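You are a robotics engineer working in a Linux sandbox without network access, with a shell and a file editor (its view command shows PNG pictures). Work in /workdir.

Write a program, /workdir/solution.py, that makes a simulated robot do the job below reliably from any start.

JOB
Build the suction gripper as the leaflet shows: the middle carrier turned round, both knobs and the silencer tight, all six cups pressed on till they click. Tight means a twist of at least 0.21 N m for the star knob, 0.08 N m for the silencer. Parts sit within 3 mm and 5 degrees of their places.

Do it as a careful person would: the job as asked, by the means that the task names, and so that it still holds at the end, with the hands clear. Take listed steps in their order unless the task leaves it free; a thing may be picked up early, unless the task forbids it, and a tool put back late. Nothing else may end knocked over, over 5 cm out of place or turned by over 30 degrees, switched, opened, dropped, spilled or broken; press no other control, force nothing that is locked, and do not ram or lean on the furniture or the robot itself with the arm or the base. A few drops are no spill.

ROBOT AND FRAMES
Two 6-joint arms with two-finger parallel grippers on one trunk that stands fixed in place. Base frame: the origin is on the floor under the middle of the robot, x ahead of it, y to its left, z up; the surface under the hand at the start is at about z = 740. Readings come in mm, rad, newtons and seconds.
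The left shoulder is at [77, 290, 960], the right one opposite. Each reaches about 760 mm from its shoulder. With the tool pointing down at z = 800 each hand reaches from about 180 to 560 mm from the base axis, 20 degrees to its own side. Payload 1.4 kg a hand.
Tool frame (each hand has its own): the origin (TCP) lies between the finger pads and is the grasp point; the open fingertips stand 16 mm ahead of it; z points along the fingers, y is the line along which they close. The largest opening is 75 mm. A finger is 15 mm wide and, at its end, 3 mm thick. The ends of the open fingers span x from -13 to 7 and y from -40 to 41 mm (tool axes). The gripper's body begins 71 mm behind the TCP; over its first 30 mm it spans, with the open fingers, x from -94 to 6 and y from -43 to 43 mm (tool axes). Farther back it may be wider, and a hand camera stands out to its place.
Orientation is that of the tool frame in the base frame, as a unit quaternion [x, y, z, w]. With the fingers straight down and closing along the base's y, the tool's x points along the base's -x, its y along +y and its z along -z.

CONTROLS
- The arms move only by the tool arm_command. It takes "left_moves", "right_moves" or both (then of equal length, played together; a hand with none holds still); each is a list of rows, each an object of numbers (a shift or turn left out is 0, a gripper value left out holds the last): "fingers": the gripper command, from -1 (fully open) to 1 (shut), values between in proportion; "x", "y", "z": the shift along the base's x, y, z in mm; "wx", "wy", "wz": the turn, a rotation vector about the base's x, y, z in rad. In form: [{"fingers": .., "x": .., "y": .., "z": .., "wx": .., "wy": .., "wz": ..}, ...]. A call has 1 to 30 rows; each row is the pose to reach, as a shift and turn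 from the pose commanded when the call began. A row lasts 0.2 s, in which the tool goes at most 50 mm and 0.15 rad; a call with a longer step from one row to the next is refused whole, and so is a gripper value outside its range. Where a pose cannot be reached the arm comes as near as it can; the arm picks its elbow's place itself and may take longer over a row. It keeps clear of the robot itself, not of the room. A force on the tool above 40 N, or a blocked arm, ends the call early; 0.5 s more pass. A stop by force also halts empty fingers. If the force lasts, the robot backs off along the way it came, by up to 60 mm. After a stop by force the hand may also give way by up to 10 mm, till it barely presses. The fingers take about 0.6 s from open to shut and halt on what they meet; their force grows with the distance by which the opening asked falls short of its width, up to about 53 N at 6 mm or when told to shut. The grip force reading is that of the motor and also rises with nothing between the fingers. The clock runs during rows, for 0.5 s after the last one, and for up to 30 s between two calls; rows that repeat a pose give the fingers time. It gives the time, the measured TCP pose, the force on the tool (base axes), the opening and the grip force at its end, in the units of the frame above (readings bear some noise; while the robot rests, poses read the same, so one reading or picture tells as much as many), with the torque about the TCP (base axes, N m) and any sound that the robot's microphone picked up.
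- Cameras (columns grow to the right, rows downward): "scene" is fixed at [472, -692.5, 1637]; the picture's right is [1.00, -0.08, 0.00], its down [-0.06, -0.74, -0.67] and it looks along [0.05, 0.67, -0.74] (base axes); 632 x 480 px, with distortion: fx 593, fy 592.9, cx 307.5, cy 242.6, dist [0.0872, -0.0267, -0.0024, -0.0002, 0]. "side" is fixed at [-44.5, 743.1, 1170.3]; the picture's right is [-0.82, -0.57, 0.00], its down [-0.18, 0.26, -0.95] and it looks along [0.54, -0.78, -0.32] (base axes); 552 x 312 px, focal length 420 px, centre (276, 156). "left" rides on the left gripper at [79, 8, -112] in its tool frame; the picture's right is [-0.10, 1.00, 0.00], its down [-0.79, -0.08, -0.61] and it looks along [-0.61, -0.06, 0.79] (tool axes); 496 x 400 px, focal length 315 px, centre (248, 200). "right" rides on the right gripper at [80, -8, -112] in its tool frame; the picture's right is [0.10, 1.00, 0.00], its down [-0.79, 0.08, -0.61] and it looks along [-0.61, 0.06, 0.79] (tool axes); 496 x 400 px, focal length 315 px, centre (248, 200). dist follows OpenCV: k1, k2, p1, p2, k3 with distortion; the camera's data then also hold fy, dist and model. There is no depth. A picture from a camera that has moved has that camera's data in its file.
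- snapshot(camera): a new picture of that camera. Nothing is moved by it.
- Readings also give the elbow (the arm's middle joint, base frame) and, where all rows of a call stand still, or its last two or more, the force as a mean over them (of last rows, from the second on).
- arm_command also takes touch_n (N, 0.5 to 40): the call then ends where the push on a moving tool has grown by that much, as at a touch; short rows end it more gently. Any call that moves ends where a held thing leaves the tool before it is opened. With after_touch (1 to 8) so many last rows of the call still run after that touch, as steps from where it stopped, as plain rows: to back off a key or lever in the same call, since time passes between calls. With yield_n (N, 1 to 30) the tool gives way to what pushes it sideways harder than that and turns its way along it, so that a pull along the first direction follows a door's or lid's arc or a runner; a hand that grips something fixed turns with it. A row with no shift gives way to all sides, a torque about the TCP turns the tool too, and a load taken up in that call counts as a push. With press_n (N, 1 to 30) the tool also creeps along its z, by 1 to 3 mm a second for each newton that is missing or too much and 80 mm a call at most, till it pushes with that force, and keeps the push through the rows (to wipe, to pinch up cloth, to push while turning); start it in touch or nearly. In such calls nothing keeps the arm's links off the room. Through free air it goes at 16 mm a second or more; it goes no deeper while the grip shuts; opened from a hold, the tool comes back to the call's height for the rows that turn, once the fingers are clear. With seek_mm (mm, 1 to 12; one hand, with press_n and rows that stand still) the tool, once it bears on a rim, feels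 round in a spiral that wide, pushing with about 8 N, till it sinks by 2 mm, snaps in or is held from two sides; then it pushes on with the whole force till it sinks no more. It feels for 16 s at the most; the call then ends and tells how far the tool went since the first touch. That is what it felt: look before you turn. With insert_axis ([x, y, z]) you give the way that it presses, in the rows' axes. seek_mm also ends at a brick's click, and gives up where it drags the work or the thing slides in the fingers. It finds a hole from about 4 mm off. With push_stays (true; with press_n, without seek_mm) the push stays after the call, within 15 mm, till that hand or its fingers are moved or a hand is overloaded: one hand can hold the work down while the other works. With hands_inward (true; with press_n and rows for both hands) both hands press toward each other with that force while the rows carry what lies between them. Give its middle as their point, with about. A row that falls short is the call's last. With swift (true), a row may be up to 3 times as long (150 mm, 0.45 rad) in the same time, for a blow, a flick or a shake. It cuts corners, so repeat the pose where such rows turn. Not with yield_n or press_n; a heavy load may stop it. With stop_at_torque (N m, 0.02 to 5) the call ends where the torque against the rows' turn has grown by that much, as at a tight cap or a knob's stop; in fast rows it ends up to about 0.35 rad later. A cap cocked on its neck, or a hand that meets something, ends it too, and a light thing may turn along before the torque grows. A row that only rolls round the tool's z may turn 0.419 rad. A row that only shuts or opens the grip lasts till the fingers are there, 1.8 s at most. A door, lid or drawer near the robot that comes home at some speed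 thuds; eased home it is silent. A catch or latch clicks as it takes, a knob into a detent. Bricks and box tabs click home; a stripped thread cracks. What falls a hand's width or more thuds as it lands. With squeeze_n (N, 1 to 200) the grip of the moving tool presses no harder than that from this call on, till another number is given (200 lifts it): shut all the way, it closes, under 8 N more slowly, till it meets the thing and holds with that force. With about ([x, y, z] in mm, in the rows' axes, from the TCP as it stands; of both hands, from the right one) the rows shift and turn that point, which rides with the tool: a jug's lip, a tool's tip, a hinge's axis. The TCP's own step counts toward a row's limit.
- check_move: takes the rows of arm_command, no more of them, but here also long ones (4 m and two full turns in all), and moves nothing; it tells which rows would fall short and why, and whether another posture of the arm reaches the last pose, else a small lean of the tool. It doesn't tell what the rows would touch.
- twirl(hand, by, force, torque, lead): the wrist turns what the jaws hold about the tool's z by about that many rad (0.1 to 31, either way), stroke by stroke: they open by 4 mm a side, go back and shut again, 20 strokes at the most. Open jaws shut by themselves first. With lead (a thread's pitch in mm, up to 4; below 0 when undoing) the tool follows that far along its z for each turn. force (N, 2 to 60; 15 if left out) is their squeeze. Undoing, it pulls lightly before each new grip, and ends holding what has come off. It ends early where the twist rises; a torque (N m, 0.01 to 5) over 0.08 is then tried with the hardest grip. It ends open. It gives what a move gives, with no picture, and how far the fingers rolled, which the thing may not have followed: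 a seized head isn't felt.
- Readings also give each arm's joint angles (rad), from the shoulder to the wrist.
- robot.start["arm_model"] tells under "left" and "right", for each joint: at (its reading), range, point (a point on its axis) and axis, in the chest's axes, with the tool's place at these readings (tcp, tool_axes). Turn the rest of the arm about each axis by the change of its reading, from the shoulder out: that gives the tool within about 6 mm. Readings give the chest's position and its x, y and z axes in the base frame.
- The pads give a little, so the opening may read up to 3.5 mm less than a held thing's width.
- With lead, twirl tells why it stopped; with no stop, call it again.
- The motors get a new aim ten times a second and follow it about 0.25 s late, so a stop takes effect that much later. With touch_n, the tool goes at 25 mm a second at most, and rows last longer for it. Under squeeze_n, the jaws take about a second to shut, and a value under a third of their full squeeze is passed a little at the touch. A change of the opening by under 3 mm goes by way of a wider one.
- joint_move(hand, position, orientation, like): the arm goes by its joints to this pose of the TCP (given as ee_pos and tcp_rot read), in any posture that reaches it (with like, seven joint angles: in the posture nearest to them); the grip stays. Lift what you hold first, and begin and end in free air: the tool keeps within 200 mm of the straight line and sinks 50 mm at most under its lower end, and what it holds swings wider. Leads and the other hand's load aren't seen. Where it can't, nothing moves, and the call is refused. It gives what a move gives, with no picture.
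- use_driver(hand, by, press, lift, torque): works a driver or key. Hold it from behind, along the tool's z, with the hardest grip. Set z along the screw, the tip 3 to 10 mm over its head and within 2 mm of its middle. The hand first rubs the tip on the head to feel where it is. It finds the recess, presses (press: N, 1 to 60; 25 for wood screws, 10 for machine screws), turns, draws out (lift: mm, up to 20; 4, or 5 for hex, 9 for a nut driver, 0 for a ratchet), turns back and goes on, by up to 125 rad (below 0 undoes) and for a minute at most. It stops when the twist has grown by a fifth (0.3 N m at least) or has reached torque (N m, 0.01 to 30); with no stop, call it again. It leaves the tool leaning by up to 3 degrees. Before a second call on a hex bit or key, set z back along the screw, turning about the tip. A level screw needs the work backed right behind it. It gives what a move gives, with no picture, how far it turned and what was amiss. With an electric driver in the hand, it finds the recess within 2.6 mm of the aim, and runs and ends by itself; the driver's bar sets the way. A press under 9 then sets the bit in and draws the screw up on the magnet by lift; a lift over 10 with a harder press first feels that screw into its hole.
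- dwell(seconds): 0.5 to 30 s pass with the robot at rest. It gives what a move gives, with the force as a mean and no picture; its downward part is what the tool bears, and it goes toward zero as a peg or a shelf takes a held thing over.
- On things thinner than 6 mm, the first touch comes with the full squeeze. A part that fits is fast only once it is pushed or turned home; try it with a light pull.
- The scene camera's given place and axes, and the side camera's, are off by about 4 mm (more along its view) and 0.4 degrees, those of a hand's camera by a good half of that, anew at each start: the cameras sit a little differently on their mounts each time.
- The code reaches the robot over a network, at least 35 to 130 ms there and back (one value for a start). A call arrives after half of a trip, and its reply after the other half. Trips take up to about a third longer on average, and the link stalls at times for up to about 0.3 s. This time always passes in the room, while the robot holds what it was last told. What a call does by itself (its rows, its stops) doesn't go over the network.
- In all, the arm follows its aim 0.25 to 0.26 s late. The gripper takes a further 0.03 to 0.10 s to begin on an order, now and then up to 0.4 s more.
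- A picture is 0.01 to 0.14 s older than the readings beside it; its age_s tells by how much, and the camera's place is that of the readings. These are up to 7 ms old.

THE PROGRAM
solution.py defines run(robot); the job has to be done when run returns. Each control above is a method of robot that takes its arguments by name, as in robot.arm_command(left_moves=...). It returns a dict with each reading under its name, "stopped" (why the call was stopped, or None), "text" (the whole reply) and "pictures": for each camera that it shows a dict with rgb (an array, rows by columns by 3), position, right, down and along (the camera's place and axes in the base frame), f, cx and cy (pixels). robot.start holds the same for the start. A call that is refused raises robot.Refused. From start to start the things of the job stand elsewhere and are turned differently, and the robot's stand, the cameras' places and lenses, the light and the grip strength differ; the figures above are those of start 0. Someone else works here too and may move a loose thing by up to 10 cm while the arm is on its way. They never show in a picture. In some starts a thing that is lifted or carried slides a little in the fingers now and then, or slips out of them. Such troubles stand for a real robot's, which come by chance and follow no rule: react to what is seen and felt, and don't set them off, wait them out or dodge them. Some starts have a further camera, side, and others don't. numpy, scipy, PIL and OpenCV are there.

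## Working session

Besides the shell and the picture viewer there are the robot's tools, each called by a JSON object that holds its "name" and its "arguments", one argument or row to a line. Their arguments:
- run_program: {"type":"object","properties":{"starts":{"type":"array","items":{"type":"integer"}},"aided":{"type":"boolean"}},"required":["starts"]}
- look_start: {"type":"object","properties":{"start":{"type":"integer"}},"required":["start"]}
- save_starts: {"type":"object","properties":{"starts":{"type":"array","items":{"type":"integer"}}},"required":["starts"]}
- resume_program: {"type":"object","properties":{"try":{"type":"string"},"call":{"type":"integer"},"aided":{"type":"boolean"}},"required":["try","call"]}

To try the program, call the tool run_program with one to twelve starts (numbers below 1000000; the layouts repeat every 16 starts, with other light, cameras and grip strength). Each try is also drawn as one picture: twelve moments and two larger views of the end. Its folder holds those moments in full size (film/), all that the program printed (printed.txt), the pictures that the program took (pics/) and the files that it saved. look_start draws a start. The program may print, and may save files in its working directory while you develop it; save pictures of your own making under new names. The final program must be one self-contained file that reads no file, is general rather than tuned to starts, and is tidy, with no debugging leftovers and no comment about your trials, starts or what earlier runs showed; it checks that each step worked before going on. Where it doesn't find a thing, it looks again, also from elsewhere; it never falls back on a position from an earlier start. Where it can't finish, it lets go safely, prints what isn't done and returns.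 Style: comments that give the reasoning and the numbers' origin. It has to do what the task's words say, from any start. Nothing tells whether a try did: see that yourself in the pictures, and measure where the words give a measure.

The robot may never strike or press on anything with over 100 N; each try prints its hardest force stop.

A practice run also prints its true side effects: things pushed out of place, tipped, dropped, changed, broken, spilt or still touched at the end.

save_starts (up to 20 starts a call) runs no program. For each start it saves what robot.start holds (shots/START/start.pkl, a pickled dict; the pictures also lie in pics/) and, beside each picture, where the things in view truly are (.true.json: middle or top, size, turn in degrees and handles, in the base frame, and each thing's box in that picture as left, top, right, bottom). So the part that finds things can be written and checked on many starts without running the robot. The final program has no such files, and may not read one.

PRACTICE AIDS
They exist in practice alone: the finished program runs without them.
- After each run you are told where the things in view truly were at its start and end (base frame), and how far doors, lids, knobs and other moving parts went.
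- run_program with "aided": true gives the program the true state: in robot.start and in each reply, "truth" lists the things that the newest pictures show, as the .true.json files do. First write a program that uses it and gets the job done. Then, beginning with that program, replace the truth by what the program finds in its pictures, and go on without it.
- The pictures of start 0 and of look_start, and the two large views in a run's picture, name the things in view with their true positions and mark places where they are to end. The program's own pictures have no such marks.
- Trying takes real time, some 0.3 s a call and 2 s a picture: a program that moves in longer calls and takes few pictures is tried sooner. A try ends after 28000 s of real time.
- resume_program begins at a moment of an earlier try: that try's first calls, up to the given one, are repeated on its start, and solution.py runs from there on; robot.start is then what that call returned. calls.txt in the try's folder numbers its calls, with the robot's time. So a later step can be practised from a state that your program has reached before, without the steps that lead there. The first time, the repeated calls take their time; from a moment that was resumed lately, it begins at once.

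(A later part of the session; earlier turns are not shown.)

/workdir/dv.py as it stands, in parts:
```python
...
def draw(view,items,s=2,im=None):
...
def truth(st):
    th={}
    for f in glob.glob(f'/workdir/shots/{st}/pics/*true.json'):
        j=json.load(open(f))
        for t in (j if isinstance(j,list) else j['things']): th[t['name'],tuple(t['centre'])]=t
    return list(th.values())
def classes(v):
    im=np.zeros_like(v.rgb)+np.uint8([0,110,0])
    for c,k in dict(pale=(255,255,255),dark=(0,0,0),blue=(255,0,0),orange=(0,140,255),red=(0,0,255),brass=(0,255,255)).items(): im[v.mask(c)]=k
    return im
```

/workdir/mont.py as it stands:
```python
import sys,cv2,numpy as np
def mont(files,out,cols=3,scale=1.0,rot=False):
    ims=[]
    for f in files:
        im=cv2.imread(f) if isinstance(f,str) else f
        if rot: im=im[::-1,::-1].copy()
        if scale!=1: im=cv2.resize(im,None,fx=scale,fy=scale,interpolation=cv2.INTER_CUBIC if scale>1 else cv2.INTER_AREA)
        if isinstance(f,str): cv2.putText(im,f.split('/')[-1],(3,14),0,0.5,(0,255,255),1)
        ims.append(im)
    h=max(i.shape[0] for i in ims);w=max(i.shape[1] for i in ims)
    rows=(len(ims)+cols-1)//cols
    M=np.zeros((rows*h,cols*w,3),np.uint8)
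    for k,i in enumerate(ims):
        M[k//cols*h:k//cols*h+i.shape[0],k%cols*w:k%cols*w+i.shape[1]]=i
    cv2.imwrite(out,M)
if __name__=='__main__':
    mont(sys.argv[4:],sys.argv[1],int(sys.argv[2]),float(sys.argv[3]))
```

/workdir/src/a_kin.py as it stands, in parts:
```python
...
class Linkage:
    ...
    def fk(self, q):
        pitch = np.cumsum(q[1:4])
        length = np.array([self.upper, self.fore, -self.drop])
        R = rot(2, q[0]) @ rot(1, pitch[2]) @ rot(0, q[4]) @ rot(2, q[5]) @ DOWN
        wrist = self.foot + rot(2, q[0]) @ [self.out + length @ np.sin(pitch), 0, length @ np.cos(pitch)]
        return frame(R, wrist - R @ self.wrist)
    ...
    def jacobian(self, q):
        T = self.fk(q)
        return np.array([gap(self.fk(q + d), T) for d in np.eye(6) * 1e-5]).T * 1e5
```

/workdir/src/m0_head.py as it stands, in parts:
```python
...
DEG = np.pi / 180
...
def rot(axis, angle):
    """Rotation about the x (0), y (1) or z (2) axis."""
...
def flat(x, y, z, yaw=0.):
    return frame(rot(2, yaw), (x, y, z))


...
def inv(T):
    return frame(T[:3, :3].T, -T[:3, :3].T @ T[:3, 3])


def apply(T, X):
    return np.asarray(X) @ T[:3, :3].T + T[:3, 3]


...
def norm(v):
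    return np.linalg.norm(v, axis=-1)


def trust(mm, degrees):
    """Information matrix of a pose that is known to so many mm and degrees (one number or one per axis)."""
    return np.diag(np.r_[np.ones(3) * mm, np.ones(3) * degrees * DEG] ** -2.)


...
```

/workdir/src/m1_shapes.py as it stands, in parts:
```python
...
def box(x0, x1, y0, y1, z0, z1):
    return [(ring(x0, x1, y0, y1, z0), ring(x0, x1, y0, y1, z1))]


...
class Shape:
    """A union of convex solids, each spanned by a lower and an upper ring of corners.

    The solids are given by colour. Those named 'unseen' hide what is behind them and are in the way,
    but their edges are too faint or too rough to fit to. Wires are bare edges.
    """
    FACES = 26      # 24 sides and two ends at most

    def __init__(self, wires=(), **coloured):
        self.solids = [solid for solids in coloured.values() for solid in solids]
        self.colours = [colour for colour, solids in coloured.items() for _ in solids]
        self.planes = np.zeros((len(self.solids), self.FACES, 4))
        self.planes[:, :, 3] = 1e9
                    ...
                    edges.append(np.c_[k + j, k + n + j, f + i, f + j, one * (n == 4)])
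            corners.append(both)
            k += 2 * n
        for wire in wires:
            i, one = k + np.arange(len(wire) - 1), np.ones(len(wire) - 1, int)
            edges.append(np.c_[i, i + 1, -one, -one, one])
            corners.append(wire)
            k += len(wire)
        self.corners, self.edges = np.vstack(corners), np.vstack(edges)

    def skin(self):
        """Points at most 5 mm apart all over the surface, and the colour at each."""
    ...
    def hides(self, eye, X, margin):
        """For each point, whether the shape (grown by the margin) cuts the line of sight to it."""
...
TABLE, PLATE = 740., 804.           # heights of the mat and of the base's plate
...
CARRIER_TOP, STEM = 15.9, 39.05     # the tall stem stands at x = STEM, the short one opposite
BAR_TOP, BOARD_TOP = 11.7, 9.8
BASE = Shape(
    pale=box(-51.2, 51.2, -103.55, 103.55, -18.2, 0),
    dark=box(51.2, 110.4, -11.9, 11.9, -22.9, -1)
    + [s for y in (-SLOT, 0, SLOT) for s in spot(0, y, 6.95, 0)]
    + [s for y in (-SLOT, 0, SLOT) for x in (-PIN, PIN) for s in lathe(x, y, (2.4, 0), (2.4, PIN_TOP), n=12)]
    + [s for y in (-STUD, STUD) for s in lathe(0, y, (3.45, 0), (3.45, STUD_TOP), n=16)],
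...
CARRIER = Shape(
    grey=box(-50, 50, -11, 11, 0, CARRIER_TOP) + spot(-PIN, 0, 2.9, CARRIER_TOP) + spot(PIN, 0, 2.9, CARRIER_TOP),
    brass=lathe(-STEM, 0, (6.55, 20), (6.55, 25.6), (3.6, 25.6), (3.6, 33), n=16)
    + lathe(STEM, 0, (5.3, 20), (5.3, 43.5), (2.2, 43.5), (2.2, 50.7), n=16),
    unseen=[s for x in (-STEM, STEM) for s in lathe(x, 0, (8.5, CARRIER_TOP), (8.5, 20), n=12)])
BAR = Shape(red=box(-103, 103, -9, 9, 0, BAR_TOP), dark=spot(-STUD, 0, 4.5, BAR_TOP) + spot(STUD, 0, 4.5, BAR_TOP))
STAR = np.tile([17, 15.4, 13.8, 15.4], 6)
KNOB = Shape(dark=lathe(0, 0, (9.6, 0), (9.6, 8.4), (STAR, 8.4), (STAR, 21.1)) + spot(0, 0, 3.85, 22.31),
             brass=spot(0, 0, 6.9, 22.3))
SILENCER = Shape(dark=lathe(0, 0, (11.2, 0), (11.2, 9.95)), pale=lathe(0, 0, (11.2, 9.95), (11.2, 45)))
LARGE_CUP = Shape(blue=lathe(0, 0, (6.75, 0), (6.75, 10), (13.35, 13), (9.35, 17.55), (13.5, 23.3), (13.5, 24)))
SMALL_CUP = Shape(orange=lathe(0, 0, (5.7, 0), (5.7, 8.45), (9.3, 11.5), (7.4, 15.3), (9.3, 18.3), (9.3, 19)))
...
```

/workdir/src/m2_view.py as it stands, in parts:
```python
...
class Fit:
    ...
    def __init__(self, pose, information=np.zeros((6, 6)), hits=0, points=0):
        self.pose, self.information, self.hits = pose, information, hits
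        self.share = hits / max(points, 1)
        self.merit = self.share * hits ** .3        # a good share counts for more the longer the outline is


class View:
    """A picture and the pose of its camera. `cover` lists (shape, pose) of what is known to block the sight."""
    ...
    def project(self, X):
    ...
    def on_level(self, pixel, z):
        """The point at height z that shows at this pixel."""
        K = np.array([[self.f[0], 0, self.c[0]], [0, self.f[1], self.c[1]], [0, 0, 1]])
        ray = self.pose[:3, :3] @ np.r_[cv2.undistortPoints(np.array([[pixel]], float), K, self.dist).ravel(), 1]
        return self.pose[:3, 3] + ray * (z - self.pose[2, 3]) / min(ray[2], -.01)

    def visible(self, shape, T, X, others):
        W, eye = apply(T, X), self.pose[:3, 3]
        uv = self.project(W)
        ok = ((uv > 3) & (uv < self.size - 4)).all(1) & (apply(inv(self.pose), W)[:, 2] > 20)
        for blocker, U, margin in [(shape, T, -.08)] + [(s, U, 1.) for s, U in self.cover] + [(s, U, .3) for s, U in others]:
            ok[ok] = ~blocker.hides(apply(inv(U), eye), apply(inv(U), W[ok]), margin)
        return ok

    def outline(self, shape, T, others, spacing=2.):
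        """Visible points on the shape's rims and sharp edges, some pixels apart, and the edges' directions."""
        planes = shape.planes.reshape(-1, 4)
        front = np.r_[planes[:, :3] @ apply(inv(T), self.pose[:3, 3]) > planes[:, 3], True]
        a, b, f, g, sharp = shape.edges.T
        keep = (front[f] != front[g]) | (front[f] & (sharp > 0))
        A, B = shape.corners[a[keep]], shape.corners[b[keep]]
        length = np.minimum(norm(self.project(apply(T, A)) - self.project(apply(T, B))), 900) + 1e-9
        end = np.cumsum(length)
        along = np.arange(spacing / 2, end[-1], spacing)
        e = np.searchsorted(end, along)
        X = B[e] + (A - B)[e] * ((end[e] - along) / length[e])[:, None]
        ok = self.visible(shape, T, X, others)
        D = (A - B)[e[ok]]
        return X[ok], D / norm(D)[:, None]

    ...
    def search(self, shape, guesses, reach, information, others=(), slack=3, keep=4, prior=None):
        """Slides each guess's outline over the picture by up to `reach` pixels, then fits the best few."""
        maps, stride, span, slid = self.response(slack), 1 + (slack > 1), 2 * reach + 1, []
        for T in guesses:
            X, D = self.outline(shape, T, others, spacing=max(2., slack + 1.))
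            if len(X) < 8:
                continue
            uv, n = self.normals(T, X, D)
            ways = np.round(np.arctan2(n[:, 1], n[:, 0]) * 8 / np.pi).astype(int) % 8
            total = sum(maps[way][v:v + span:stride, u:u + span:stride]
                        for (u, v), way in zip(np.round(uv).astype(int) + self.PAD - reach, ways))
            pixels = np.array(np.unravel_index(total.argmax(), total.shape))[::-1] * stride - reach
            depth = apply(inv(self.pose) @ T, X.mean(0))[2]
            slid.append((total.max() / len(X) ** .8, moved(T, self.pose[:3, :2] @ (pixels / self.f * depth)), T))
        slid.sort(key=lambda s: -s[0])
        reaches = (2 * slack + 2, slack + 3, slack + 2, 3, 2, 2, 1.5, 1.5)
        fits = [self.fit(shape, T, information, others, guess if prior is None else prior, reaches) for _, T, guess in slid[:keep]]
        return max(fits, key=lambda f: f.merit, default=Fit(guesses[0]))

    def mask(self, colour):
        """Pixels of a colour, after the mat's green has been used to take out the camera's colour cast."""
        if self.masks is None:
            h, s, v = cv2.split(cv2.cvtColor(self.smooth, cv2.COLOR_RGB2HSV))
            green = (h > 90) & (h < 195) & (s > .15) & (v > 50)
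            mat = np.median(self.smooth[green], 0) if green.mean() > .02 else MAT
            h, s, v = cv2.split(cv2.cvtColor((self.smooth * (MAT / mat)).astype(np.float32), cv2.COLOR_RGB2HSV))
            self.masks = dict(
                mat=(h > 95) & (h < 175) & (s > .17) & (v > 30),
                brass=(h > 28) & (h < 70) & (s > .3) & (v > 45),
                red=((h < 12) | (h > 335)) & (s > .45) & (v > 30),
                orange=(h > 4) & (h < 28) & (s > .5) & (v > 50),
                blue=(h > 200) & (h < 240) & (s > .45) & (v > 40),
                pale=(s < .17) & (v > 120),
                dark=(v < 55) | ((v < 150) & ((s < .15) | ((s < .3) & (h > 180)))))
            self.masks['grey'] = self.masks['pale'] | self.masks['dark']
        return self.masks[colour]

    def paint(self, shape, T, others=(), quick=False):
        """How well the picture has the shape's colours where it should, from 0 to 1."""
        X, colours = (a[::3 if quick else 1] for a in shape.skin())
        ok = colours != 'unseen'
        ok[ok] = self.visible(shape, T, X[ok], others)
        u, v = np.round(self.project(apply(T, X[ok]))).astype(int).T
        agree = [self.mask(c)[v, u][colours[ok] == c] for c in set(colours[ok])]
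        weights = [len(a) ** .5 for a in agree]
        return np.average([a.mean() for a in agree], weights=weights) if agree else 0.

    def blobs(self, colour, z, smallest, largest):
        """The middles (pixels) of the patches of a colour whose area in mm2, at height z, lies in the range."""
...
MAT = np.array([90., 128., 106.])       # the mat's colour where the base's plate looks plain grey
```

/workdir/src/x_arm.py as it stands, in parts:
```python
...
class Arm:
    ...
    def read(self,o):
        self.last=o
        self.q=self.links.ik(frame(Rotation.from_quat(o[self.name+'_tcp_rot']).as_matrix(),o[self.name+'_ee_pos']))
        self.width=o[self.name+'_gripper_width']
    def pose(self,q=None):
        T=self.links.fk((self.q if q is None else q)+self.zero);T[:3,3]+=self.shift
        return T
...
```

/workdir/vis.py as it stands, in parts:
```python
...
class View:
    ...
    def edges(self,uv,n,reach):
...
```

```bash
cd /workdir; cat > k7.py <<'E'
from dv import *
exec(open('src/a_kin.py').read())
np.set_printoptions(precision=3,suppress=True,linewidth=200)
L=pickle.load(open('runs/006_start0/log.pkl','rb'));s=pickle.load(open('shots/0/start.pkl','rb'));K=Linkage(s,'left')
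M=[e for e in L if e['kind']=='move' and e['hand']=='left']
P=[e for e in M if e['tag'].startswith('press')]
A=[];B=[]
for e in P:
    J=K.jacobian(e['q']);o=e['o'];W=np.r_[o['left_mean force'],o['left_ft_torque']]
    J[:3]/=1000
    A.append(e['aim']-e['q']);B.append(J.T@W)
A=np.array(A);B=np.array(B)
for j in range(6):
    c=np.polyfit(A[:,j],B[:,j],1);print(j,c,np.std(B[:,j]-np.polyval(c,A[:,j])),A[:,j].min(),A[:,j].max())
for e in P[:20]: print(K.fk(e['aim'])[:3,3].round(1),K.fk(e['q'])[:3,3].round(1),((e['aim']-e['q'])*1000).round(),e['o']['left_mean force'],e['o']['left_ft_torque'])
print(K.limits)
D=[e for e in M if e['tag']=='down']
for e in D[:20]: print((e['aim']*1000).round(),((e['aim']-e['q'])*1000).round())
E
python3 k7.py
```

```text
0 [-60.3     0.042] 0.12472267994861179 -0.0021617252156993505 0.006073197833289412
1 [-127.076    1.09 ] 0.6650224085431669 -0.007693409871811108 0.07258462227448215
2 [-101.388    0.024] 0.594159381542641 -0.023599249219820484 0.04397833435297738
3 [13.334  0.353] 0.37512402477971174 -0.10477000089193966 0.02187294574940113
4 [-13.754  -0.069] 0.04626795330223864 -0.011182484289223787 -0.0012721035854706918
5 [-3.303  0.009] 0.022054640552244834 -0.010872900804509424 -0.0023283006262816725
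[500.  52. 835.] [502.6  50.2 847.3] [  3.  20.  10. -10. -11. -11.] [0.68, -0.15, 2.39] [0.06, 0.02, 0.05]
[500.  52. 831.] [501.3  51.4 841. ] [  2.  16.  11. -17. -10. -11.] [0.17, -0.04, 2.08] [0.03, 0.04, 0.08]
[500.  52. 827.] [501.8  51.3 837.3] [  2.  16.  11. -16. -11. -10.] [-0.11, -0.27, 2.08] [0.03, 0.03, 0.04]
[500.  52. 823.] [501.5  52.  832.5] [  1.  18.   5. -11. -10.  -9.] [-0.06, -0.04, 2.24] [0.09, 0.01, 0.04]
[500.  52. 819.] [501.6  51.7 828.1] [  1.  15.   9. -14.  -9.  -8.] [-0.23, 0.23, 3.06] [0.04, 0.07, 0.09]
[500.  52. 815.] [501.8  51.8 827.8] [  1.  20.  15. -26.  -9.  -8.] [1.12, -0.72, 4.98] [0.11, 0.13, 0.1]
[500.  52. 811.] [501.8  51.7 827.5] [  0.  26.  20. -36.  -7.  -8.] [0.51, -0.4, 6.96] [0.11, 0.19, 0.1]
[500.  52. 807.] [501.9  51.8 827.3] [  1.  32.  26. -48. -10.  -9.] [2.15, -1.2, 8.53] [0.16, 0.25, 0.08]
[500.  52. 803.] [501.7  51.5 826.5] [  1.  39.  26. -53.  -8.  -8.] [0.38, -0.33, 10.15] [0.18, 0.24, 0.08]
[500.  52. 799.] [502.   51.9 826.1] [  1.  45.  32. -65. -10.  -9.] [1.08, -0.83, 11.76] [0.23, 0.31, 0.06]
[500.  52. 795.] [502.   51.4 826. ] [  1.  51.  37. -76.  -8.  -8.] [2.1, -0.96, 13.01] [0.23, 0.31, 0.06]
[500.  52. 791.] [501.9  51.5 825.6] [  1.  61.  33. -78.  -9.  -7.] [0.61, -0.53, 13.9] [0.23, 0.34, 0.04]
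[500.  52. 787.] [502.1  51.9 825.3] [  0.  68.  37. -89.  -9.  -9.] [0.27, -0.44, 15.52] [0.27, 0.39, 0.04]
[500.  52. 791.] [502.1  52.2 825.5] [ -0.  62.  32. -78.  -9.  -8.] [-3.16, 1.64, 13.34] [0.19, 0.25, 0.07]
[500.  52. 799.] [501.8  52.1 826.3] [  0.  50.  23. -57.  -8.  -7.] [-1.83, 0.59, 10.01] [0.13, 0.2, 0.04]
[500.  52. 807.] [501.9  52.5 827. ] [ -1.  38.  13. -35.  -9.  -8.] [-1.88, 0.44, 7.09] [0.12, 0.15, 0.05]
[500.  52. 815.] [501.6  52.  827.9] [  1.  27.   2. -13.  -9.  -7.] [-2.47, 1.37, 3.82] [0.07, 0.04, 0.03]
[500.  52. 823.] [501.5  52.2 828.4] [  0.  17. -11.  11.  -8.  -7.] [-2.73, 1.25, 1.26] [-0.01, -0.12, 0.07]
[500.  52. 831.] [500.1  53.  830.8] [  1.   6. -12.  11. -10.  -8.] [-4.66, 2.18, -0.77] [-0.02, -0.04, 0.07]
[500.  52. 839.] [498.3  53.9 832.6] [  0.  -1. -24.  22.  -7.  -6.] [-2.99, 1.63, -1.57] [-0.01, -0.1, 0.03]
[[-3.019  2.583]
 [-1.536  2.059]
 [-0.205  2.814]
 [-4.437 -1.366]
 [-1.536  1.536]
 [-2.059  2.06 ]]
[ -544.   765.   782. -1927.   221.   502.] [-3. 15. -8. -0.  7.  4.]
[ -544.   765.   791. -1936.   221.   502.] [-3.  7.  2. -8.  8.  3.]
[ -544.   765.   799. -1944.   221.   502.] [ -3.   5.  14. -18.   8.   4.]
[ -544.   765.   807. -1952.   221.   502.] [ -3.   6.  15. -16.   6.   4.]
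[ -544.   765.   815. -1959.   221.   502.] [ -3.   5.  19. -18.   8.   4.]
[ -544.   765.   822. -1967.   221.   502.] [ -3.   5.  14. -15.   9.   6.]
[ -544.   766.   830. -1975.   221.   502.] [ -4.   4.  14. -15.   7.   5.]
[ -544.   766.   837. -1983.   221.   502.] [ -4.   4.  21. -19.   8.   5.]
[ -544.   766.   845. -1990.   221.   502.] [ -5.   4.  11. -16.  10.   5.]
[ -544.   767.   852. -1998.   221.   502.] [ -2.   5.   5. -12.   7.   4.]
[ -544.   767.   859. -2006.   221.   502.] [ -1.   3.   5. -13.   6.   3.]
[ -544.   768.   866. -2013.   221.   502.] [ -2.   5.   4. -10.   7.   5.]
[ -544.   768.   873. -2021.   221.   502.] [ -2.   4.  11. -17.   7.   4.]
[ -544.   769.   879. -2028.   221.   502.] [ -2.   5.  10. -14.   8.   2.]
[ -544.   770.   886. -2035.   221.   502.] [ -2.   7.   9. -13.   7.   3.]
[ -544.   771.   892. -2043.   221.   502.] [ -4.   4.  12. -18.   8.   4.]
[ -544.   772.   899. -2050.   221.   502.] [ -1.   4.   9. -18.   6.   4.]
[ -544.   773.   905. -2057.   221.   502.] [ -3.   7.   4. -13.   7.   3.]
[ -544.   774.   911. -2064.   221.   502.] [ -3.   8.  11. -15.   7.   3.]
[ -544.   775.   917. -2072.   221.   502.] [ -3.   8.  12. -19.   8.   3.]
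```

```bash
cd /workdir; cat >> k7.py <<'E'
print(K.wrist,K.upper,K.fore,K.drop,K.out,K.foot)
for e,a,b in list(zip(P,A,B))[::2]: print(e['tag'],(K.fk(e['aim'])[:3,3]-K.fk(e['q'])[:3,3]).round(1),(a*1000).round(),b.round(2),e['o']['left_mean force'],e['o']['left_ft_force'],e['o']['left_ft_torque'])
print(K.jacobian(P[10]['q']).round(2))
E
python3 k7.py | tail -40
```

```text
[ -544.   773.   905. -2057.   221.   502.] [ -3.   7.   4. -13.   7.   3.]
[ -544.   774.   911. -2064.   221.   502.] [ -3.   8.  11. -15.   7.   3.]
[ -544.   775.   917. -2072.   221.   502.] [ -3.   8.  12. -19.   8.   3.]
[ -43.936   -0.    -166.322] 264.00111742187755 252.24103551959976 73.97842653657243 19.981241202688086 [ 59.8 299.9 959.9]
press25 [ -2.6   1.8 -12.3] [  3.  20.  10. -10. -11. -11.] [ 0.15 -1.2  -0.89 -0.27  0.1   0.02] [0.68, -0.15, 2.39] [0.0, -0.6, 2.1] [0.06, 0.02, 0.05]
press25 [ -1.8   0.7 -10.3] [  2.  16.  11. -16. -11. -10.] [-0.11 -0.98 -0.6  -0.1  -0.02  0.04] [-0.11, -0.27, 2.08] [-0.4, -1.5, 2.3] [0.03, 0.03, 0.04]
press25 [-1.6  0.3 -9.1] [  1.  15.   9. -14.  -9.  -8.] [ 0.13 -1.37 -0.74 -0.04  0.06  0.08] [-0.23, 0.23, 3.06] [-0.1, -0.3, 3.3] [0.04, 0.07, 0.09]
press25 [ -1.8   0.3 -16.5] [  0.  26.  20. -36.  -7.  -8.] [ 0.05 -3.25 -2.09 -0.38  0.04  0.09] [0.51, -0.4, 6.96] [0.3, 0.4, 7.1] [0.11, 0.19, 0.1]
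press25 [ -1.7   0.5 -23.5] [  1.  39.  26. -53.  -8.  -8.] [ 0.03 -4.71 -2.92 -0.47  0.06  0.06] [0.38, -0.33, 10.15] [1.2, -1.1, 9.9] [0.18, 0.24, 0.08]
press25 [ -2.    0.6 -31. ] [  1.  51.  37. -76.  -8.  -8.] [ 0.16 -6.26 -4.28 -1.    0.11  0.02] [2.1, -0.96, 13.01] [1.4, -0.4, 12.3] [0.23, 0.31, 0.06]
press25 [ -2.1   0.1 -38.3] [  0.  68.  37. -89.  -9.  -9.] [-0.09 -7.15 -4.36 -0.65  0.03  0.02] [0.27, -0.44, 15.52] [0.0, -0.7, 15.0] [0.27, 0.39, 0.04]
press25 [ -1.8  -0.1 -27.3] [  0.  50.  23. -57.  -8.  -7.] [-0.15 -4.38 -2.18  0.03 -0.02  0.04] [-1.83, 0.59, 10.01] [-1.3, 0.7, 10.9] [0.13, 0.2, 0.04]
press25 [ -1.6   0.  -12.9] [  1.  27.   2. -13.  -9.  -7.] [ 0.02 -1.42 -0.18  0.48  0.05  0.01] [-2.47, 1.37, 3.82] [-3.2, 1.5, 4.4] [0.07, 0.04, 0.03]
press25 [-0.1 -1.   0.2] [  1.   6. -12.  11. -10.  -8.] [-0.12  0.99  1.82  1.21 -0.03  0.08] [-4.66, 2.18, -0.77] [-4.8, 1.9, -0.7] [-0.02, -0.04, 0.07]
press10 [ 1.4  2.  -8.6] [ 6. 21. -2. -9. -3. -3.] [-0.04 -0.88 -0.71 -0.19  0.03 -0.04] [0.83, -0.42, 1.89] [0.4, -1.6, 1.4] [0.05, 0.02, -0.03]
press10 [ 0.4  2.4 -9.3] [  5.  21.   2. -10.  -1.  -4.] [-0.14 -0.84 -0.53 -0.02 -0.05  0.01] [0.21, -0.44, 2.0] [0.4, -0.4, 1.6] [0.03, 0.07, 0.0]
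press10 [ 0.9  1.7 -8.8] [  5.  21.  -2. -10.  -3.  -5.] [-0.15 -0.87 -0.77 -0.26 -0.04  0.01] [0.99, -0.85, 1.74] [0.9, -1.1, 2.1] [0.04, 0.04, 0.0]
press10 [-0.7  1.8 -9. ] [  4.  18.   5. -11.  -3.  -4.] [-0.32 -1.41 -1.05 -0.22 -0.05  0.02] [0.85, -1.2, 3.05] [0.1, -1.1, 3.6] [0.1, 0.06, 0.0]
press10 [ -0.8   1.7 -16.2] [  3.  29.  16. -33.  -3.  -4.] [-0.44 -2.45 -1.38  0.08 -0.13  0.05] [-0.08, -1.07, 5.94] [0.9, -0.3, 6.6] [0.11, 0.15, 0.01]
press10 [ -0.7   2.1 -23.3] [  4.  39.  26. -54.  -3.  -5.] [-0.17 -4.12 -2.55 -0.16 -0.04  0.02] [1.15, -1.0, 9.49] [1.5, -1.6, 8.3] [0.11, 0.18, 0.01]
press10 [ -1.    2.  -30.8] [  4.  53.  34. -73.  -4.  -5.] [-0.37 -6.08 -4.37 -0.79 -0.07  0.04] [3.96, -2.87, 13.37] [4.5, -2.3, 13.2] [0.24, 0.34, 0.02]
press10 [ -0.9   1.9 -19.9] [  4.  35.  19. -41.  -4.  -4.] [-0.23 -2.92 -1.5   0.2  -0.03  0.01] [-0.45, -0.35, 7.16] [-0.1, 0.2, 6.8] [0.11, 0.11, 0.0]
press10 [-0.5  1.6 -5.4] [ 4. 16. -7.  4. -4. -4.] [-0.32 -0.17  0.58  0.66 -0.04  0.04] [-2.89, 0.56, 1.22] [-3.1, 1.2, 1.5] [0.06, -0.07, 0.02]
press10 [0.4 0.5 2.6] [ 2. -1. -9. 11. -3. -3.] [-0.15  1.18  1.89  1.21 -0.05  0.04] [-4.87, 1.9, -1.3] [-3.8, 1.2, -1.4] [-0.02, -0.06, 0.03]
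press36 [ -3.5   0.1 -14.6] [ -2.  21.  14. -17.  -5.  -8.] [ 0.13 -1.32 -0.86 -0.26  0.04  0.01] [0.15, 0.14, 2.46] [-0.3, 0.0, 1.5] [0.0, 0.02, 0.02]
press36 [ -2.9   0.2 -11.8] [ -1.  14.  20. -23.  -6.  -9.] [ 0.3  -1.   -0.6  -0.1   0.11  0.03] [0.21, 0.38, 2.07] [0.7, -0.8, 1.6] [0.06, 0.1, 0.06]
press36 [ -2.2  -0.2 -14.2] [ -2.  20.  20. -32.  -5. -10.] [ 0.25 -2.36 -1.61 -0.46  0.07  0.04] [0.89, -0.13, 4.55] [0.3, -0.7, 4.1] [0.09, 0.19, 0.05]
press36 [ -2.3  -0.2 -21.4] [ -2.  32.  29. -52.  -4.  -7.] [ 0.32 -3.66 -2.04 -0.34  0.08  0.01] [-0.49, 0.94, 7.47] [-0.5, 0.7, 6.7] [0.11, 0.24, 0.02]
press36 [ -2.4  -0.1 -28.8] [ -1.  45.  35. -70.  -5.  -7.] [ 0.21 -5.45 -3.53 -0.94  0.05 -0.01] [0.99, -0.17, 10.6] [0.2, -1.3, 10.8] [0.2, 0.36, 0.0]
press36 [ -2.4  -0.1 -35.9] [ -1.  60.  38. -86.  -6.  -7.] [ 0.18 -6.45 -3.34 -0.42  0.05  0.03] [-2.26, 1.71, 13.34] [-1.7, 1.3, 12.6] [0.19, 0.36, 0.03]
press36 [ -2.7  -0.4 -42.9] [  -2.   73.   44. -105.   -5.   -6.] [ 0.09 -8.24 -4.46 -0.72  0.02  0.04] [-2.29, 1.52, 16.81] [-1.2, 0.9, 16.9] [0.24, 0.44, 0.04]
press36 [ -2.1  -0.6 -32.2] [ -2.  55.  31. -74.  -5.  -7.] [ 0.11 -5.02 -1.98  0.18  0.03  0.04] [-4.27, 2.77, 10.97] [-4.2, 3.7, 10.4] [0.11, 0.23, 0.04]
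press36 [ -1.9  -0.4 -17.6] [ -1.  32.  10. -28.  -6.  -7.] [ 0.24 -2.57 -0.9   0.17  0.1   0.03] [-2.55, 1.95, 5.66] [-2.2, 1.2, 5.7] [0.05, 0.07, 0.06]
press36 [-0.7 -1.1 -3.1] [-1. 10. -8.  5. -7. -8.] [0.07 0.96 1.86 1.23 0.04 0.04] [-4.82, 3.0, -0.61] [-4.9, 3.5, -0.5] [-0.04, -0.07, 0.06]
[[ 248.5  -116.58 -280.07 -205.11   81.37  -20.93]
 [ 442.2    65.87  158.24  115.89  145.05  -38.63]
 [   0.   -487.26 -301.69  -64.59    1.05   -0.15]
 [   0.      0.49    0.49    0.49    0.78   -0.38]
 [  -0.      0.87    0.87    0.87   -0.44    0.2 ]
 [   1.      0.      0.      0.      0.43    0.9 ]]
```

```bash
cd /workdir; cat > src/m3_find.py <<'E'


# ---------------------------------------------------------------- finding parts

class Kind:
    """What is known of a sort of part.

    marks:  (colour, point) of the patches that give it away in a picture
    period: the turn about its z after which it looks the same; 0 for a round part
    width:  what the fingers span when they hold it
    grip:   the height at which the pads' middle belongs; the fingertips reach 8.5 mm lower
    level:  the height that it stands on
    """

    def __init__(self, name, count, shape, marks, period, width, grip, level=TABLE):
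        self.name, self.count, self.shape, self.marks = name, count, shape, marks
        self.period, self.width, self.grip, self.level = period, width, grip, level
        self.round = period < np.pi


CARRIERS = Kind('cup carrier', 3, CARRIER, [('brass', (STEM, 0, 33)), ('brass', (-STEM, 0, 25))], 2 * np.pi, 22, 11.5)
BARS = Kind('clamp bar', 1, BAR, [('red', (x, 0, 8)) for x in (0, -40, 40)], np.pi, 18, 10.5)
KNOBS = Kind('star knob', 2, KNOB, [('dark', (0, 0, 15)), ('brass', (0, 0, 22))], np.pi / 3, 34, 15)
SILENCERS = Kind('silencer', 1, SILENCER, [('pale', (0, 0, 29))], 0, 22.4, 34)
LARGE_CUPS = Kind('large suction cup', 3, LARGE_CUP, [('blue', (0, 0, 16))], 0, 27, 16, TABLE + BOARD_TOP)
SMALL_CUPS = Kind('small suction cup', 3, SMALL_CUP, [('orange', (0, 0, 12))], 0, 18.6, 13, TABLE + BOARD_TOP)
KINDS = [BARS, CARRIERS, LARGE_CUPS, SMALL_CUPS, KNOBS, SILENCERS]
AREAS = dict(brass=(15, 700), red=(500, 9000), dark=(400, 3000), pale=(400, 2200), blue=(200, 1400), orange=(80, 800))


def judged(view, shape, fit, others):
    """Gives the fit its score: edges and colours have to agree, and a fair part of the thing has to show."""
    whole = len(view.outline(shape, fit.pose, (), bare=True)[0])
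    fit.score = fit.share * view.paint(shape, fit.pose, others) * min(1., fit.hits / max(.35 * whole, 30))
    return fit


def detect(view, kind, others, z_error):
    """Every part of this kind that the picture shows, the clearest first."""
    found = []
    yaws = np.arange(0, kind.period - .01, min(15 * DEG, kind.period / (4 if kind.round else 36))) if kind.period else [0]
    for colour in sorted({c for c, _ in kind.marks}):
        marks = [np.array(p, float) for c, p in kind.marks if c == colour]
        for pixel in view.blobs(colour, kind.level + marks[0][2], *AREAS[colour]):
            spots = [view.on_level(pixel, kind.level + mark[2]) for mark in marks]
            if not (250 < spots[0][0] < 800 and abs(spots[0][1]) < 520):
                continue
            guesses = [flat(*(at - rot(2, yaw) @ mark), yaw) for at, mark in zip(spots, marks) for yaw in yaws]
            paints = np.array([view.paint(kind.shape, T, quick=True) for T in guesses])
            best = [guesses[i] for i in np.argsort(-paints)[:4] if paints[i] > .3]
            if best:
                fit = view.search(kind.shape, best, 10., trust((20, 20, z_error), (.3, .3, 20)), others, slack=1)
                found.append(judged(view, kind.shape, fit, others))
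    kept = []
    for fit in sorted(found, key=lambda f: -f.score):
        if fit.score > .4 and all(norm(fit.pose[:3, 3] - other.pose[:3, 3]) > kind.width for other in kept):
            kept.append(fit)
    return kept
E
python3 - <<'E'
s=open('/workdir/src/m2_view.py').read()
s=s.replace('''    def visible(self, shape, T, X, others):
        W, eye = apply(T, X), self.pose[:3, 3]
        uv = self.project(W)
        ok = ((uv > 3) & (uv < self.size - 4)).all(1) & (apply(inv(self.pose), W)[:, 2] > 20)
        for blocker, U, margin in [(shape, T, -.08)] + [(s, U, 1.) for s, U in self.cover] + [(s, U, .3) for s, U in others]:
            ok[ok] = ~blocker.hides(apply(inv(U), eye), apply(inv(U), W[ok]), margin)
        return ok

    def outline(self, shape, T, others, spacing=2.):''','''    def visible(self, shape, T, X, others, bare=False):
        """Which of the shape's points X show; `bare` asks as if the picture had no rim and nothing in front."""
        W, eye = apply(T, X), self.pose[:3, 3]
        uv = self.project(W)
        ok = (((uv > 3) & (uv < self.size - 4)).all(1) & (apply(inv(self.pose), W)[:, 2] > 20)) | bare
        blockers = [] if bare else [(s, U, 1.) for s, U in self.cover] + [(s, U, .3) for s, U in others]
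        for blocker, U, margin in [(shape, T, -.08)] + blockers:
            ok[ok] = ~blocker.hides(apply(inv(U), eye), apply(inv(U), W[ok]), margin)
        return ok

    def outline(self, shape, T, others, spacing=2., bare=False):''')
s=s.replace("ok = self.visible(shape, T, X, others)\n        D","ok = self.visible(shape, T, X, others, bare)\n        D")
s=s.replace('''        """Slides each guess's outline over the picture by up to `reach` pixels, then fits the best few."""
        maps,''','''        """Slides each guess's outline over the picture by up to `reach` mm, then fits the best few."""
        reach = int(min(self.PAD, reach * self.f[0] / norm(apply(guesses[0], shape.middle) - self.pose[:3, 3])))
        maps,''')
s=s.replace("ok = colours != 'unseen'\n","ok = (colours != 'unseen') & (colours != 'lines')\n")
s=s.replace("self.pose, self.information, self.hits = pose, information, hits","self.pose, self.information, self.hits, self.score = pose, information, hits, 0.")
open('/workdir/src/m2_view.py','w').write(s)
s=open('/workdir/src/m1_shapes.py').read()
s=s.replace("        self.corners, self.edges = np.vstack(corners), np.vstack(edges)\n","        self.corners, self.edges = np.vstack(corners), np.vstack(edges)\n        self.middle = (self.corners.min(0) + self.corners.max(0)) / 2\n")
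s=s.replace("BAR = Shape(red=box(-103, 103, -9, 9, 0, BAR_TOP), dark=","BAR = Shape(red=box(-103, 103, -9, 9, 0, BAR_TOP), lines=")
s=s.replace("but their edges are too faint or too rough to fit to. Wires are bare edges.","but their edges are too faint or too rough to fit to; 'lines' have edges but no sure colour. Wires are bare edges.")
open('/workdir/src/m1_shapes.py','w').write(s)
s=open('/workdir/src/m0_head.py').read()
s=s.replace('''def trust(mm, degrees):
    """Information matrix of a pose that is known to so many mm and degrees (one number or one per axis)."""
    return np.diag(np.r_[np.ones(3) * mm, np.ones(3) * degrees * DEG] ** -2.)''','''def trust(mm, degrees, axes=np.eye(3)):
    """Information matrix of a pose that is known to so many mm and degrees (one number or one per axis)."""
    both = np.kron(np.eye(2), axes)
    return both @ np.diag(np.r_[np.ones(3) * mm, np.ones(3) * degrees * DEG] ** -2.) @ both.T''')
open('/workdir/src/m0_head.py','w').write(s)
E
cat > d1.py <<'E'
from dv import *
ims=[]
for st in map(int,sys.argv[1:]):
    S=pickle.load(open(f'shots/{st}/start.pkl','rb'));v=View(S['pictures']['scene']);tr=truth(st)
    t0=time.time()
    b=v.search(BASE,[flat(503,20,PLATE,a*DEG) for a in (-8,-4,0,4,8)],100,trust((50,50,.01),(.01,.01,10)))
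    others=[(BASE,b.pose)];items=[(BASE,b.pose,[])];out=[]
    for kind in KINDS:
        fs=detect(v,kind,others,.01)
        T=[t for t in tr if t['name']==kind.name]
        o=[]
        for f in fs:
            d=min([norm(np.array(t['centre'][:2])-f.pose[:2,3]) for t in T]+[999])
            o.append('%s%.2f'%('' if d<22 else '**',f.score))
            items.append((kind.shape,f.pose,list(others)));others.append((kind.shape,f.pose))
        out.append(kind.name[:5]+' '+' '.join(o)+' --'*(kind.count-len(o)))
    print(st,round(b.share,2),' | '.join(out),round(time.time()-t0,1))
    ims.append(draw(v,items)[200:960,300:1100])
mont(ims,'v/a.png',2)
E
export OMP_NUM_THREADS=1 OPENBLAS_NUM_THREADS=1; python3 d1.py 0 1 2 3 4 5 6 7 & python3 d1.py 8 9 10 11 12 13 14 15; wait
```

```text
8 0.29 clamp 0.77 | cup c 0.66 0.57 0.57 | large 0.72 0.68 0.50 | small 0.65 0.63 0.52 | star  0.56 0.53 | silen 0.81 9.4
9 0.74 clamp 0.81 | cup c  -- -- -- | large 0.81 0.79 0.65 | small 0.68 0.62 0.54 | star  0.64 0.62 | silen 0.65 6.6
10 0.79 clamp 0.66 | cup c 0.68 0.64 0.53 | large 0.86 0.85 0.82 | small 0.73 0.68 0.67 | star   -- -- | silen 0.60 10.4
11 0.78 clamp 0.62 | cup c 0.63 0.57 0.56 | large 0.77 0.73 0.64 | small 0.56 0.50 0.43 | star   -- -- | silen  -- 8.4
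12 0.7 clamp 0.57 | cup c 0.68 0.66 -- | large 0.86 0.83 0.82 | small 0.61 0.57 0.52 | star  0.63 0.60 | silen 0.62 7.8
13 0.78 clamp 0.80 | cup c 0.68 0.67 0.55 | large 0.88 0.87 0.81 | small 0.61 0.50 0.48 | star  0.64 0.64 | silen 0.68 8.9
14 0.78 clamp 0.74 | cup c 0.58 0.53 0.51 | large 0.76 0.75 0.64 | small 0.56 0.42 -- | star  0.68 0.67 | silen 0.62 9.8
15 0.8 clamp 0.65 | cup c 0.71 -- -- | large 0.84 0.78 0.75 | small 0.52 0.48 0.48 | star  0.60 0.59 | silen 0.57 9.7
0 0.9 clamp 0.68 | cup c 0.65 0.64 -- | large 0.88 0.87 0.85 | small 0.63 0.58 0.58 | star  0.65 0.65 | silen 0.80 10.2
1 0.8 clamp 0.83 | cup c 0.71 0.64 0.56 | large 0.88 0.82 0.78 | small 0.81 0.80 0.74 | star  0.64 0.64 | silen 0.84 9.8
2 0.64 clamp 0.78 | cup c 0.76 0.65 -- | large 0.77 0.76 0.75 | small 0.73 0.67 0.62 | star  0.67 0.66 | silen 0.72 7.5
3 0.72 clamp 0.81 | cup c 0.77 0.65 0.65 | large 0.75 0.57 0.54 | small 0.67 0.58 0.54 | star  0.57 0.54 | silen 0.68 8.4
4 0.56 clamp 0.85 | cup c 0.75 0.72 0.60 | large 0.85 0.79 -- | small 0.44 -- -- | star  0.70 0.62 | silen 0.82 9.3
5 0.93 clamp 0.76 | cup c 0.68 0.65 0.65 | large 0.82 0.82 0.79 | small 0.52 0.48 0.48 | star  0.61 0.56 | silen 0.67 9.1
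6 0.74 clamp 0.83 | cup c 0.72 0.71 0.66 | large 0.85 0.83 0.76 | small 0.81 0.78 0.71 | star  0.75 0.65 | silen 0.70 11.9
7 0.95 clamp 0.87 | cup c 0.69 0.67 0.60 | large 0.94 0.85 0.82 | small 0.67 0.55 0.50 | star  0.73 0.66 | silen 0.71 12.2
```

```bash
cd /workdir; cat > d2.py <<'E'
from dv import *
ims=[]
for st in map(int,sys.argv[1:]):
    S=pickle.load(open(f'shots/{st}/start.pkl','rb'));v=View(S['pictures']['scene'])
    ims+=[cv2.resize(a[80:480,130:560],None,fx=1.1,fy=1.1) for a in (v.rgb[:,:,::-1],classes(v))]
mont(ims,'v/a.png',4)
E
python3 d2.py 8 9 10 11
```

```text
(no output)
```

View /workdir/v/a.png

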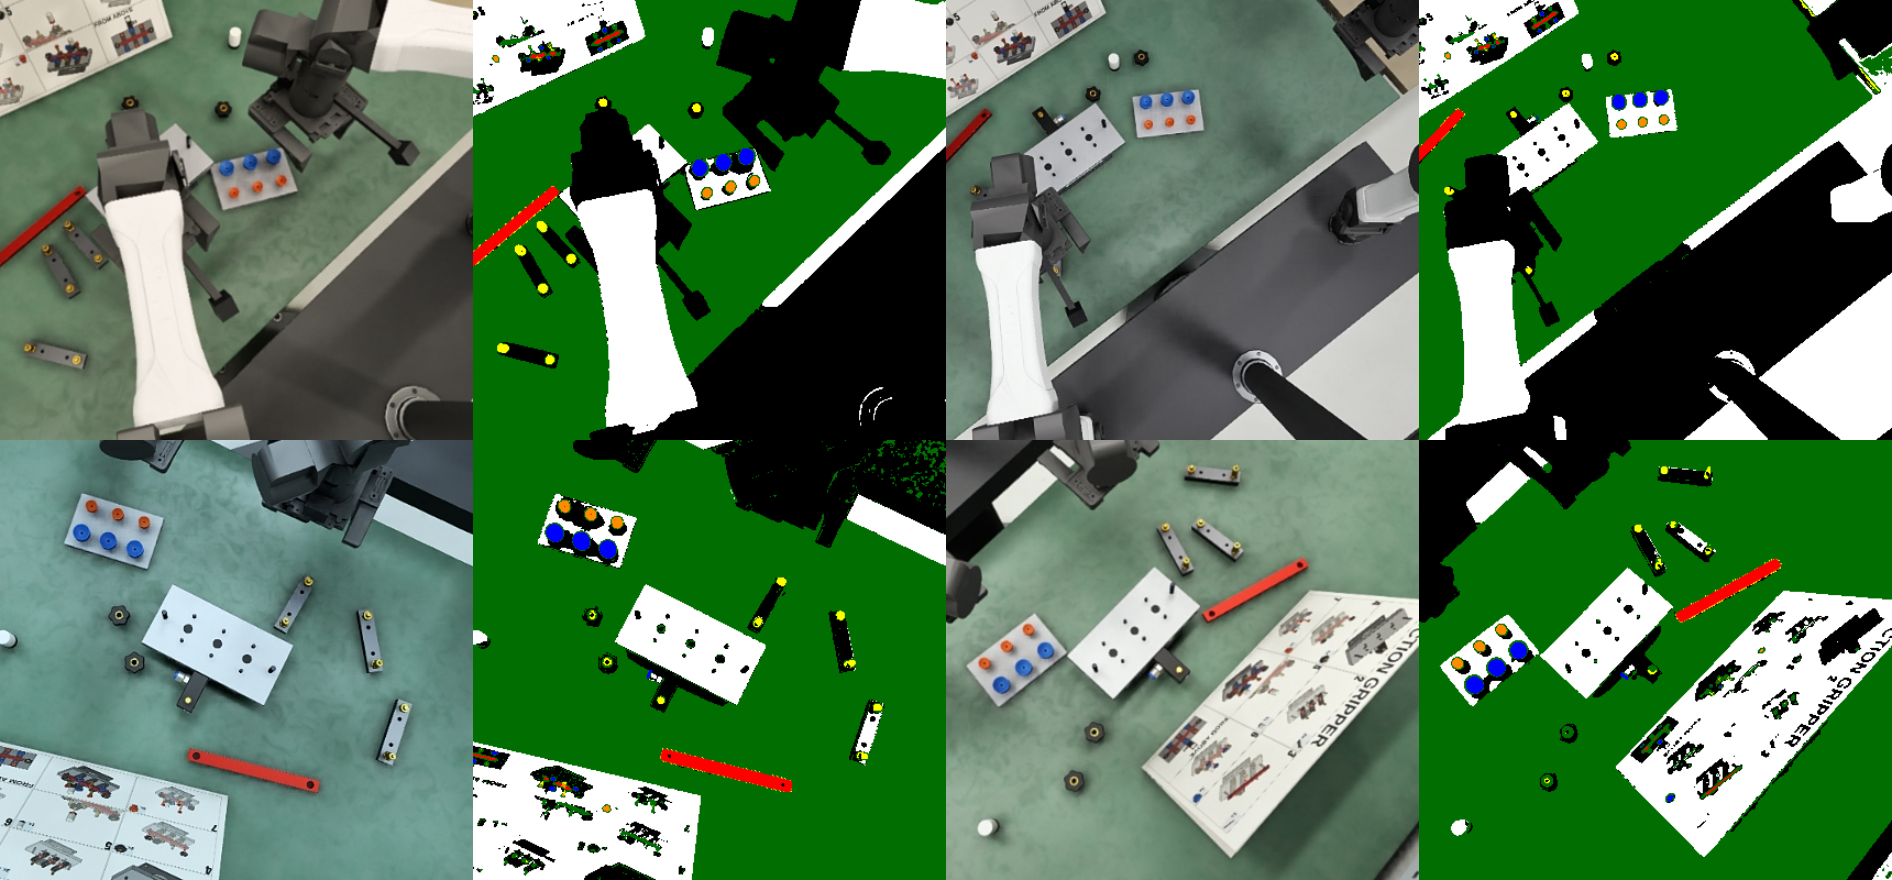

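```bash
cd /workdir; python3 - <<'E'
s=open('/workdir/src/m2_view.py').read()
a=s.index("            h, s, v = cv2.split(cv2.cvtColor((self.smooth * (MAT");b=s.index("        return self.masks[colour]")
s=s[:a]+'''            even = (self.smooth * (MAT / mat)).astype(np.float32)
            h, s, v = cv2.split(cv2.cvtColor(even, cv2.COLOR_RGB2HSV))
            greenness = np.log(even + 3) @ [-.5, 1, -.5]        # 0.27 on the mat, 0 on grey
            grey = ((greenness < .13) & (s < .33)) | (v < 40)
            self.masks = dict(
                brass=(h > 28) & (h < 70) & (s > .3) & (v > 45),
                red=((h < 12) | (h > 335)) & (s > .45) & (v > 30),
                orange=(h > 4) & (h < 28) & (s > .45) & (v > 50),
                blue=(h > 200) & (h < 240) & (s > .45) & (v > 40),
                grey=grey, pale=grey & (v > 115), dark=grey & (v < 150))
'''+s[b:]
open('/workdir/src/m2_view.py','w').write(s)
E
export OMP_NUM_THREADS=1 OPENBLAS_NUM_THREADS=1; python3 d1.py 0 1 2 3 4 5 6 7 & python3 d1.py 8 9 10 11 12 13 14 15; wait
```

```text
8 0.29 clamp 0.77 | cup c 0.74 0.63 0.62 | large 0.72 0.68 0.50 | small 0.68 0.68 0.65 | star  0.46 0.46 | silen 0.71 8.4
9 0.74 clamp 0.81 | cup c  -- -- -- | large 0.81 0.79 0.65 | small 0.71 0.68 0.62 | star  0.60 0.53 | silen 0.52 5.4
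10 0.79 clamp 0.66 | cup c 0.69 0.62 0.58 | large 0.86 0.85 0.82 | small 0.80 0.77 0.71 | star   -- -- | silen 0.45 10.3
11 0.78 clamp 0.62 | cup c 0.58 0.57 0.56 | large 0.77 0.73 0.64 | small 0.62 0.57 0.54 | star   -- -- | silen  -- 6.9
12 0.7 clamp 0.57 | cup c 0.66 0.59 -- | large 0.86 0.83 0.82 | small 0.70 0.70 0.65 | star  0.44 0.43 | silen 0.61 4.7
13 0.78 clamp 0.80 | cup c 0.68 0.67 0.55 | large 0.88 0.87 0.81 | small 0.65 0.58 0.52 | star  0.54 0.53 | silen 0.69 5.2
14 0.78 clamp 0.74 | cup c 0.65 0.58 0.56 | large 0.76 0.75 0.64 | small 0.65 0.59 0.55 | star  0.61 0.57 | silen 0.58 5.8
15 0.8 clamp 0.65 | cup c 0.68 -- -- | large 0.84 0.78 0.75 | small 0.62 0.57 0.52 | star  0.49 0.47 | silen 0.57 6.2
0 0.9 clamp 0.68 | cup c 0.65 0.64 -- | large 0.88 0.87 0.85 | small 0.68 0.64 0.63 | star  0.58 0.51 | silen 0.77 9.7
1 0.8 clamp 0.83 | cup c 0.77 0.69 0.64 | large 0.88 0.82 0.78 | small 0.85 0.81 0.79 | star  0.60 0.59 | silen 0.72 10.4
2 0.64 clamp 0.78 | cup c 0.80 0.72 -- | large 0.77 0.76 0.75 | small 0.81 0.79 0.69 | star  0.59 0.53 | silen 0.64 6.8
3 0.72 clamp 0.81 | cup c 0.74 0.68 0.64 | large 0.75 0.57 0.54 | small 0.77 0.71 0.67 | star  0.48 0.44 | silen 0.65 6.1
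4 0.56 clamp 0.85 | cup c 0.71 0.61 0.59 | large 0.85 0.79 -- | small 0.47 -- -- | star  0.65 0.55 | silen 0.73 5.6
5 0.93 clamp 0.76 | cup c 0.68 0.63 0.62 | large 0.82 0.82 0.79 | small 0.57 0.52 0.48 | star  0.41 -- | silen 0.72 6.2
6 0.74 clamp 0.83 | cup c 0.71 0.71 0.67 | large 0.85 0.83 0.76 | small 0.86 0.74 0.70 | star  0.65 0.57 | silen 0.63 8.6
7 0.95 clamp 0.87 | cup c 0.76 0.66 0.65 | large 0.94 0.85 0.82 | small 0.75 0.66 0.62 | star  0.67 0.55 | silen 0.64 9.5
```

```bash
cd /workdir; cat > d3.py <<'E'
from dv import *
ims=[]
for st in map(int,sys.argv[1:]):
    S=pickle.load(open(f'shots/{st}/start.pkl','rb'));v=View(S['pictures']['scene']);v.mask('dark')
    h, s, vv = cv2.split(cv2.cvtColor(v.smooth, cv2.COLOR_RGB2HSV));green = (h > 90) & (h < 195) & (s > .15) & (vv > 50);mat=np.median(v.smooth[green],0)
    out=[]
    for t in truth(st):
        if t['name'] in('star knob','silencer'):
            u=np.round(v.project(np.array(t['centre'],float))).astype(int)
            if u.min()<20: continue
            c=v.smooth[u[1]-20:u[1]+20,u[0]-20:u[0]+20].reshape(-1,3)
            k=c[np.argsort(c[:,1])[100]] if t['name']!='silencer' else c[np.argsort(-c[:,0])[50]]
            out.append(k.round())
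            ims+=[cv2.resize(a[u[1]-20:u[1]+20,u[0]-20:u[0]+20],(120,120),interpolation=0) for a in (v.rgb[:,:,::-1],classes(v))]
    print(st,mat.round(),*out)
mont(ims,'v/a.png',12)
E
python3 d3.py 0 3 5 8 10 11 12 15
```

```text
0 [103. 131. 104.] [22. 33. 24.] [26. 33. 25.] [255. 251. 240.]
3 [76. 98. 81.] [41. 31. 18.] [21. 31. 25.] [208. 198. 188.]
5 [100. 125. 104.] [72. 59. 34.] [35. 43. 36.] [243. 244. 239.]
8 [ 95. 121.  93.] [40. 47. 32.] [46. 39. 17.] [232. 233. 219.]
10 [102. 147. 137.] [37. 58. 54.] [51. 65. 67.] [223. 244. 253.]
11 [119. 147. 123.] [65. 66. 62.] [67. 66. 63.] [242. 245. 239.]
12 [ 85. 116.  99.] [47. 44. 27.] [30. 45. 37.] [221. 231. 229.]
15 [ 90. 115.  95.] [29. 34. 29.] [46. 34.  8.] [208. 212. 207.]
```

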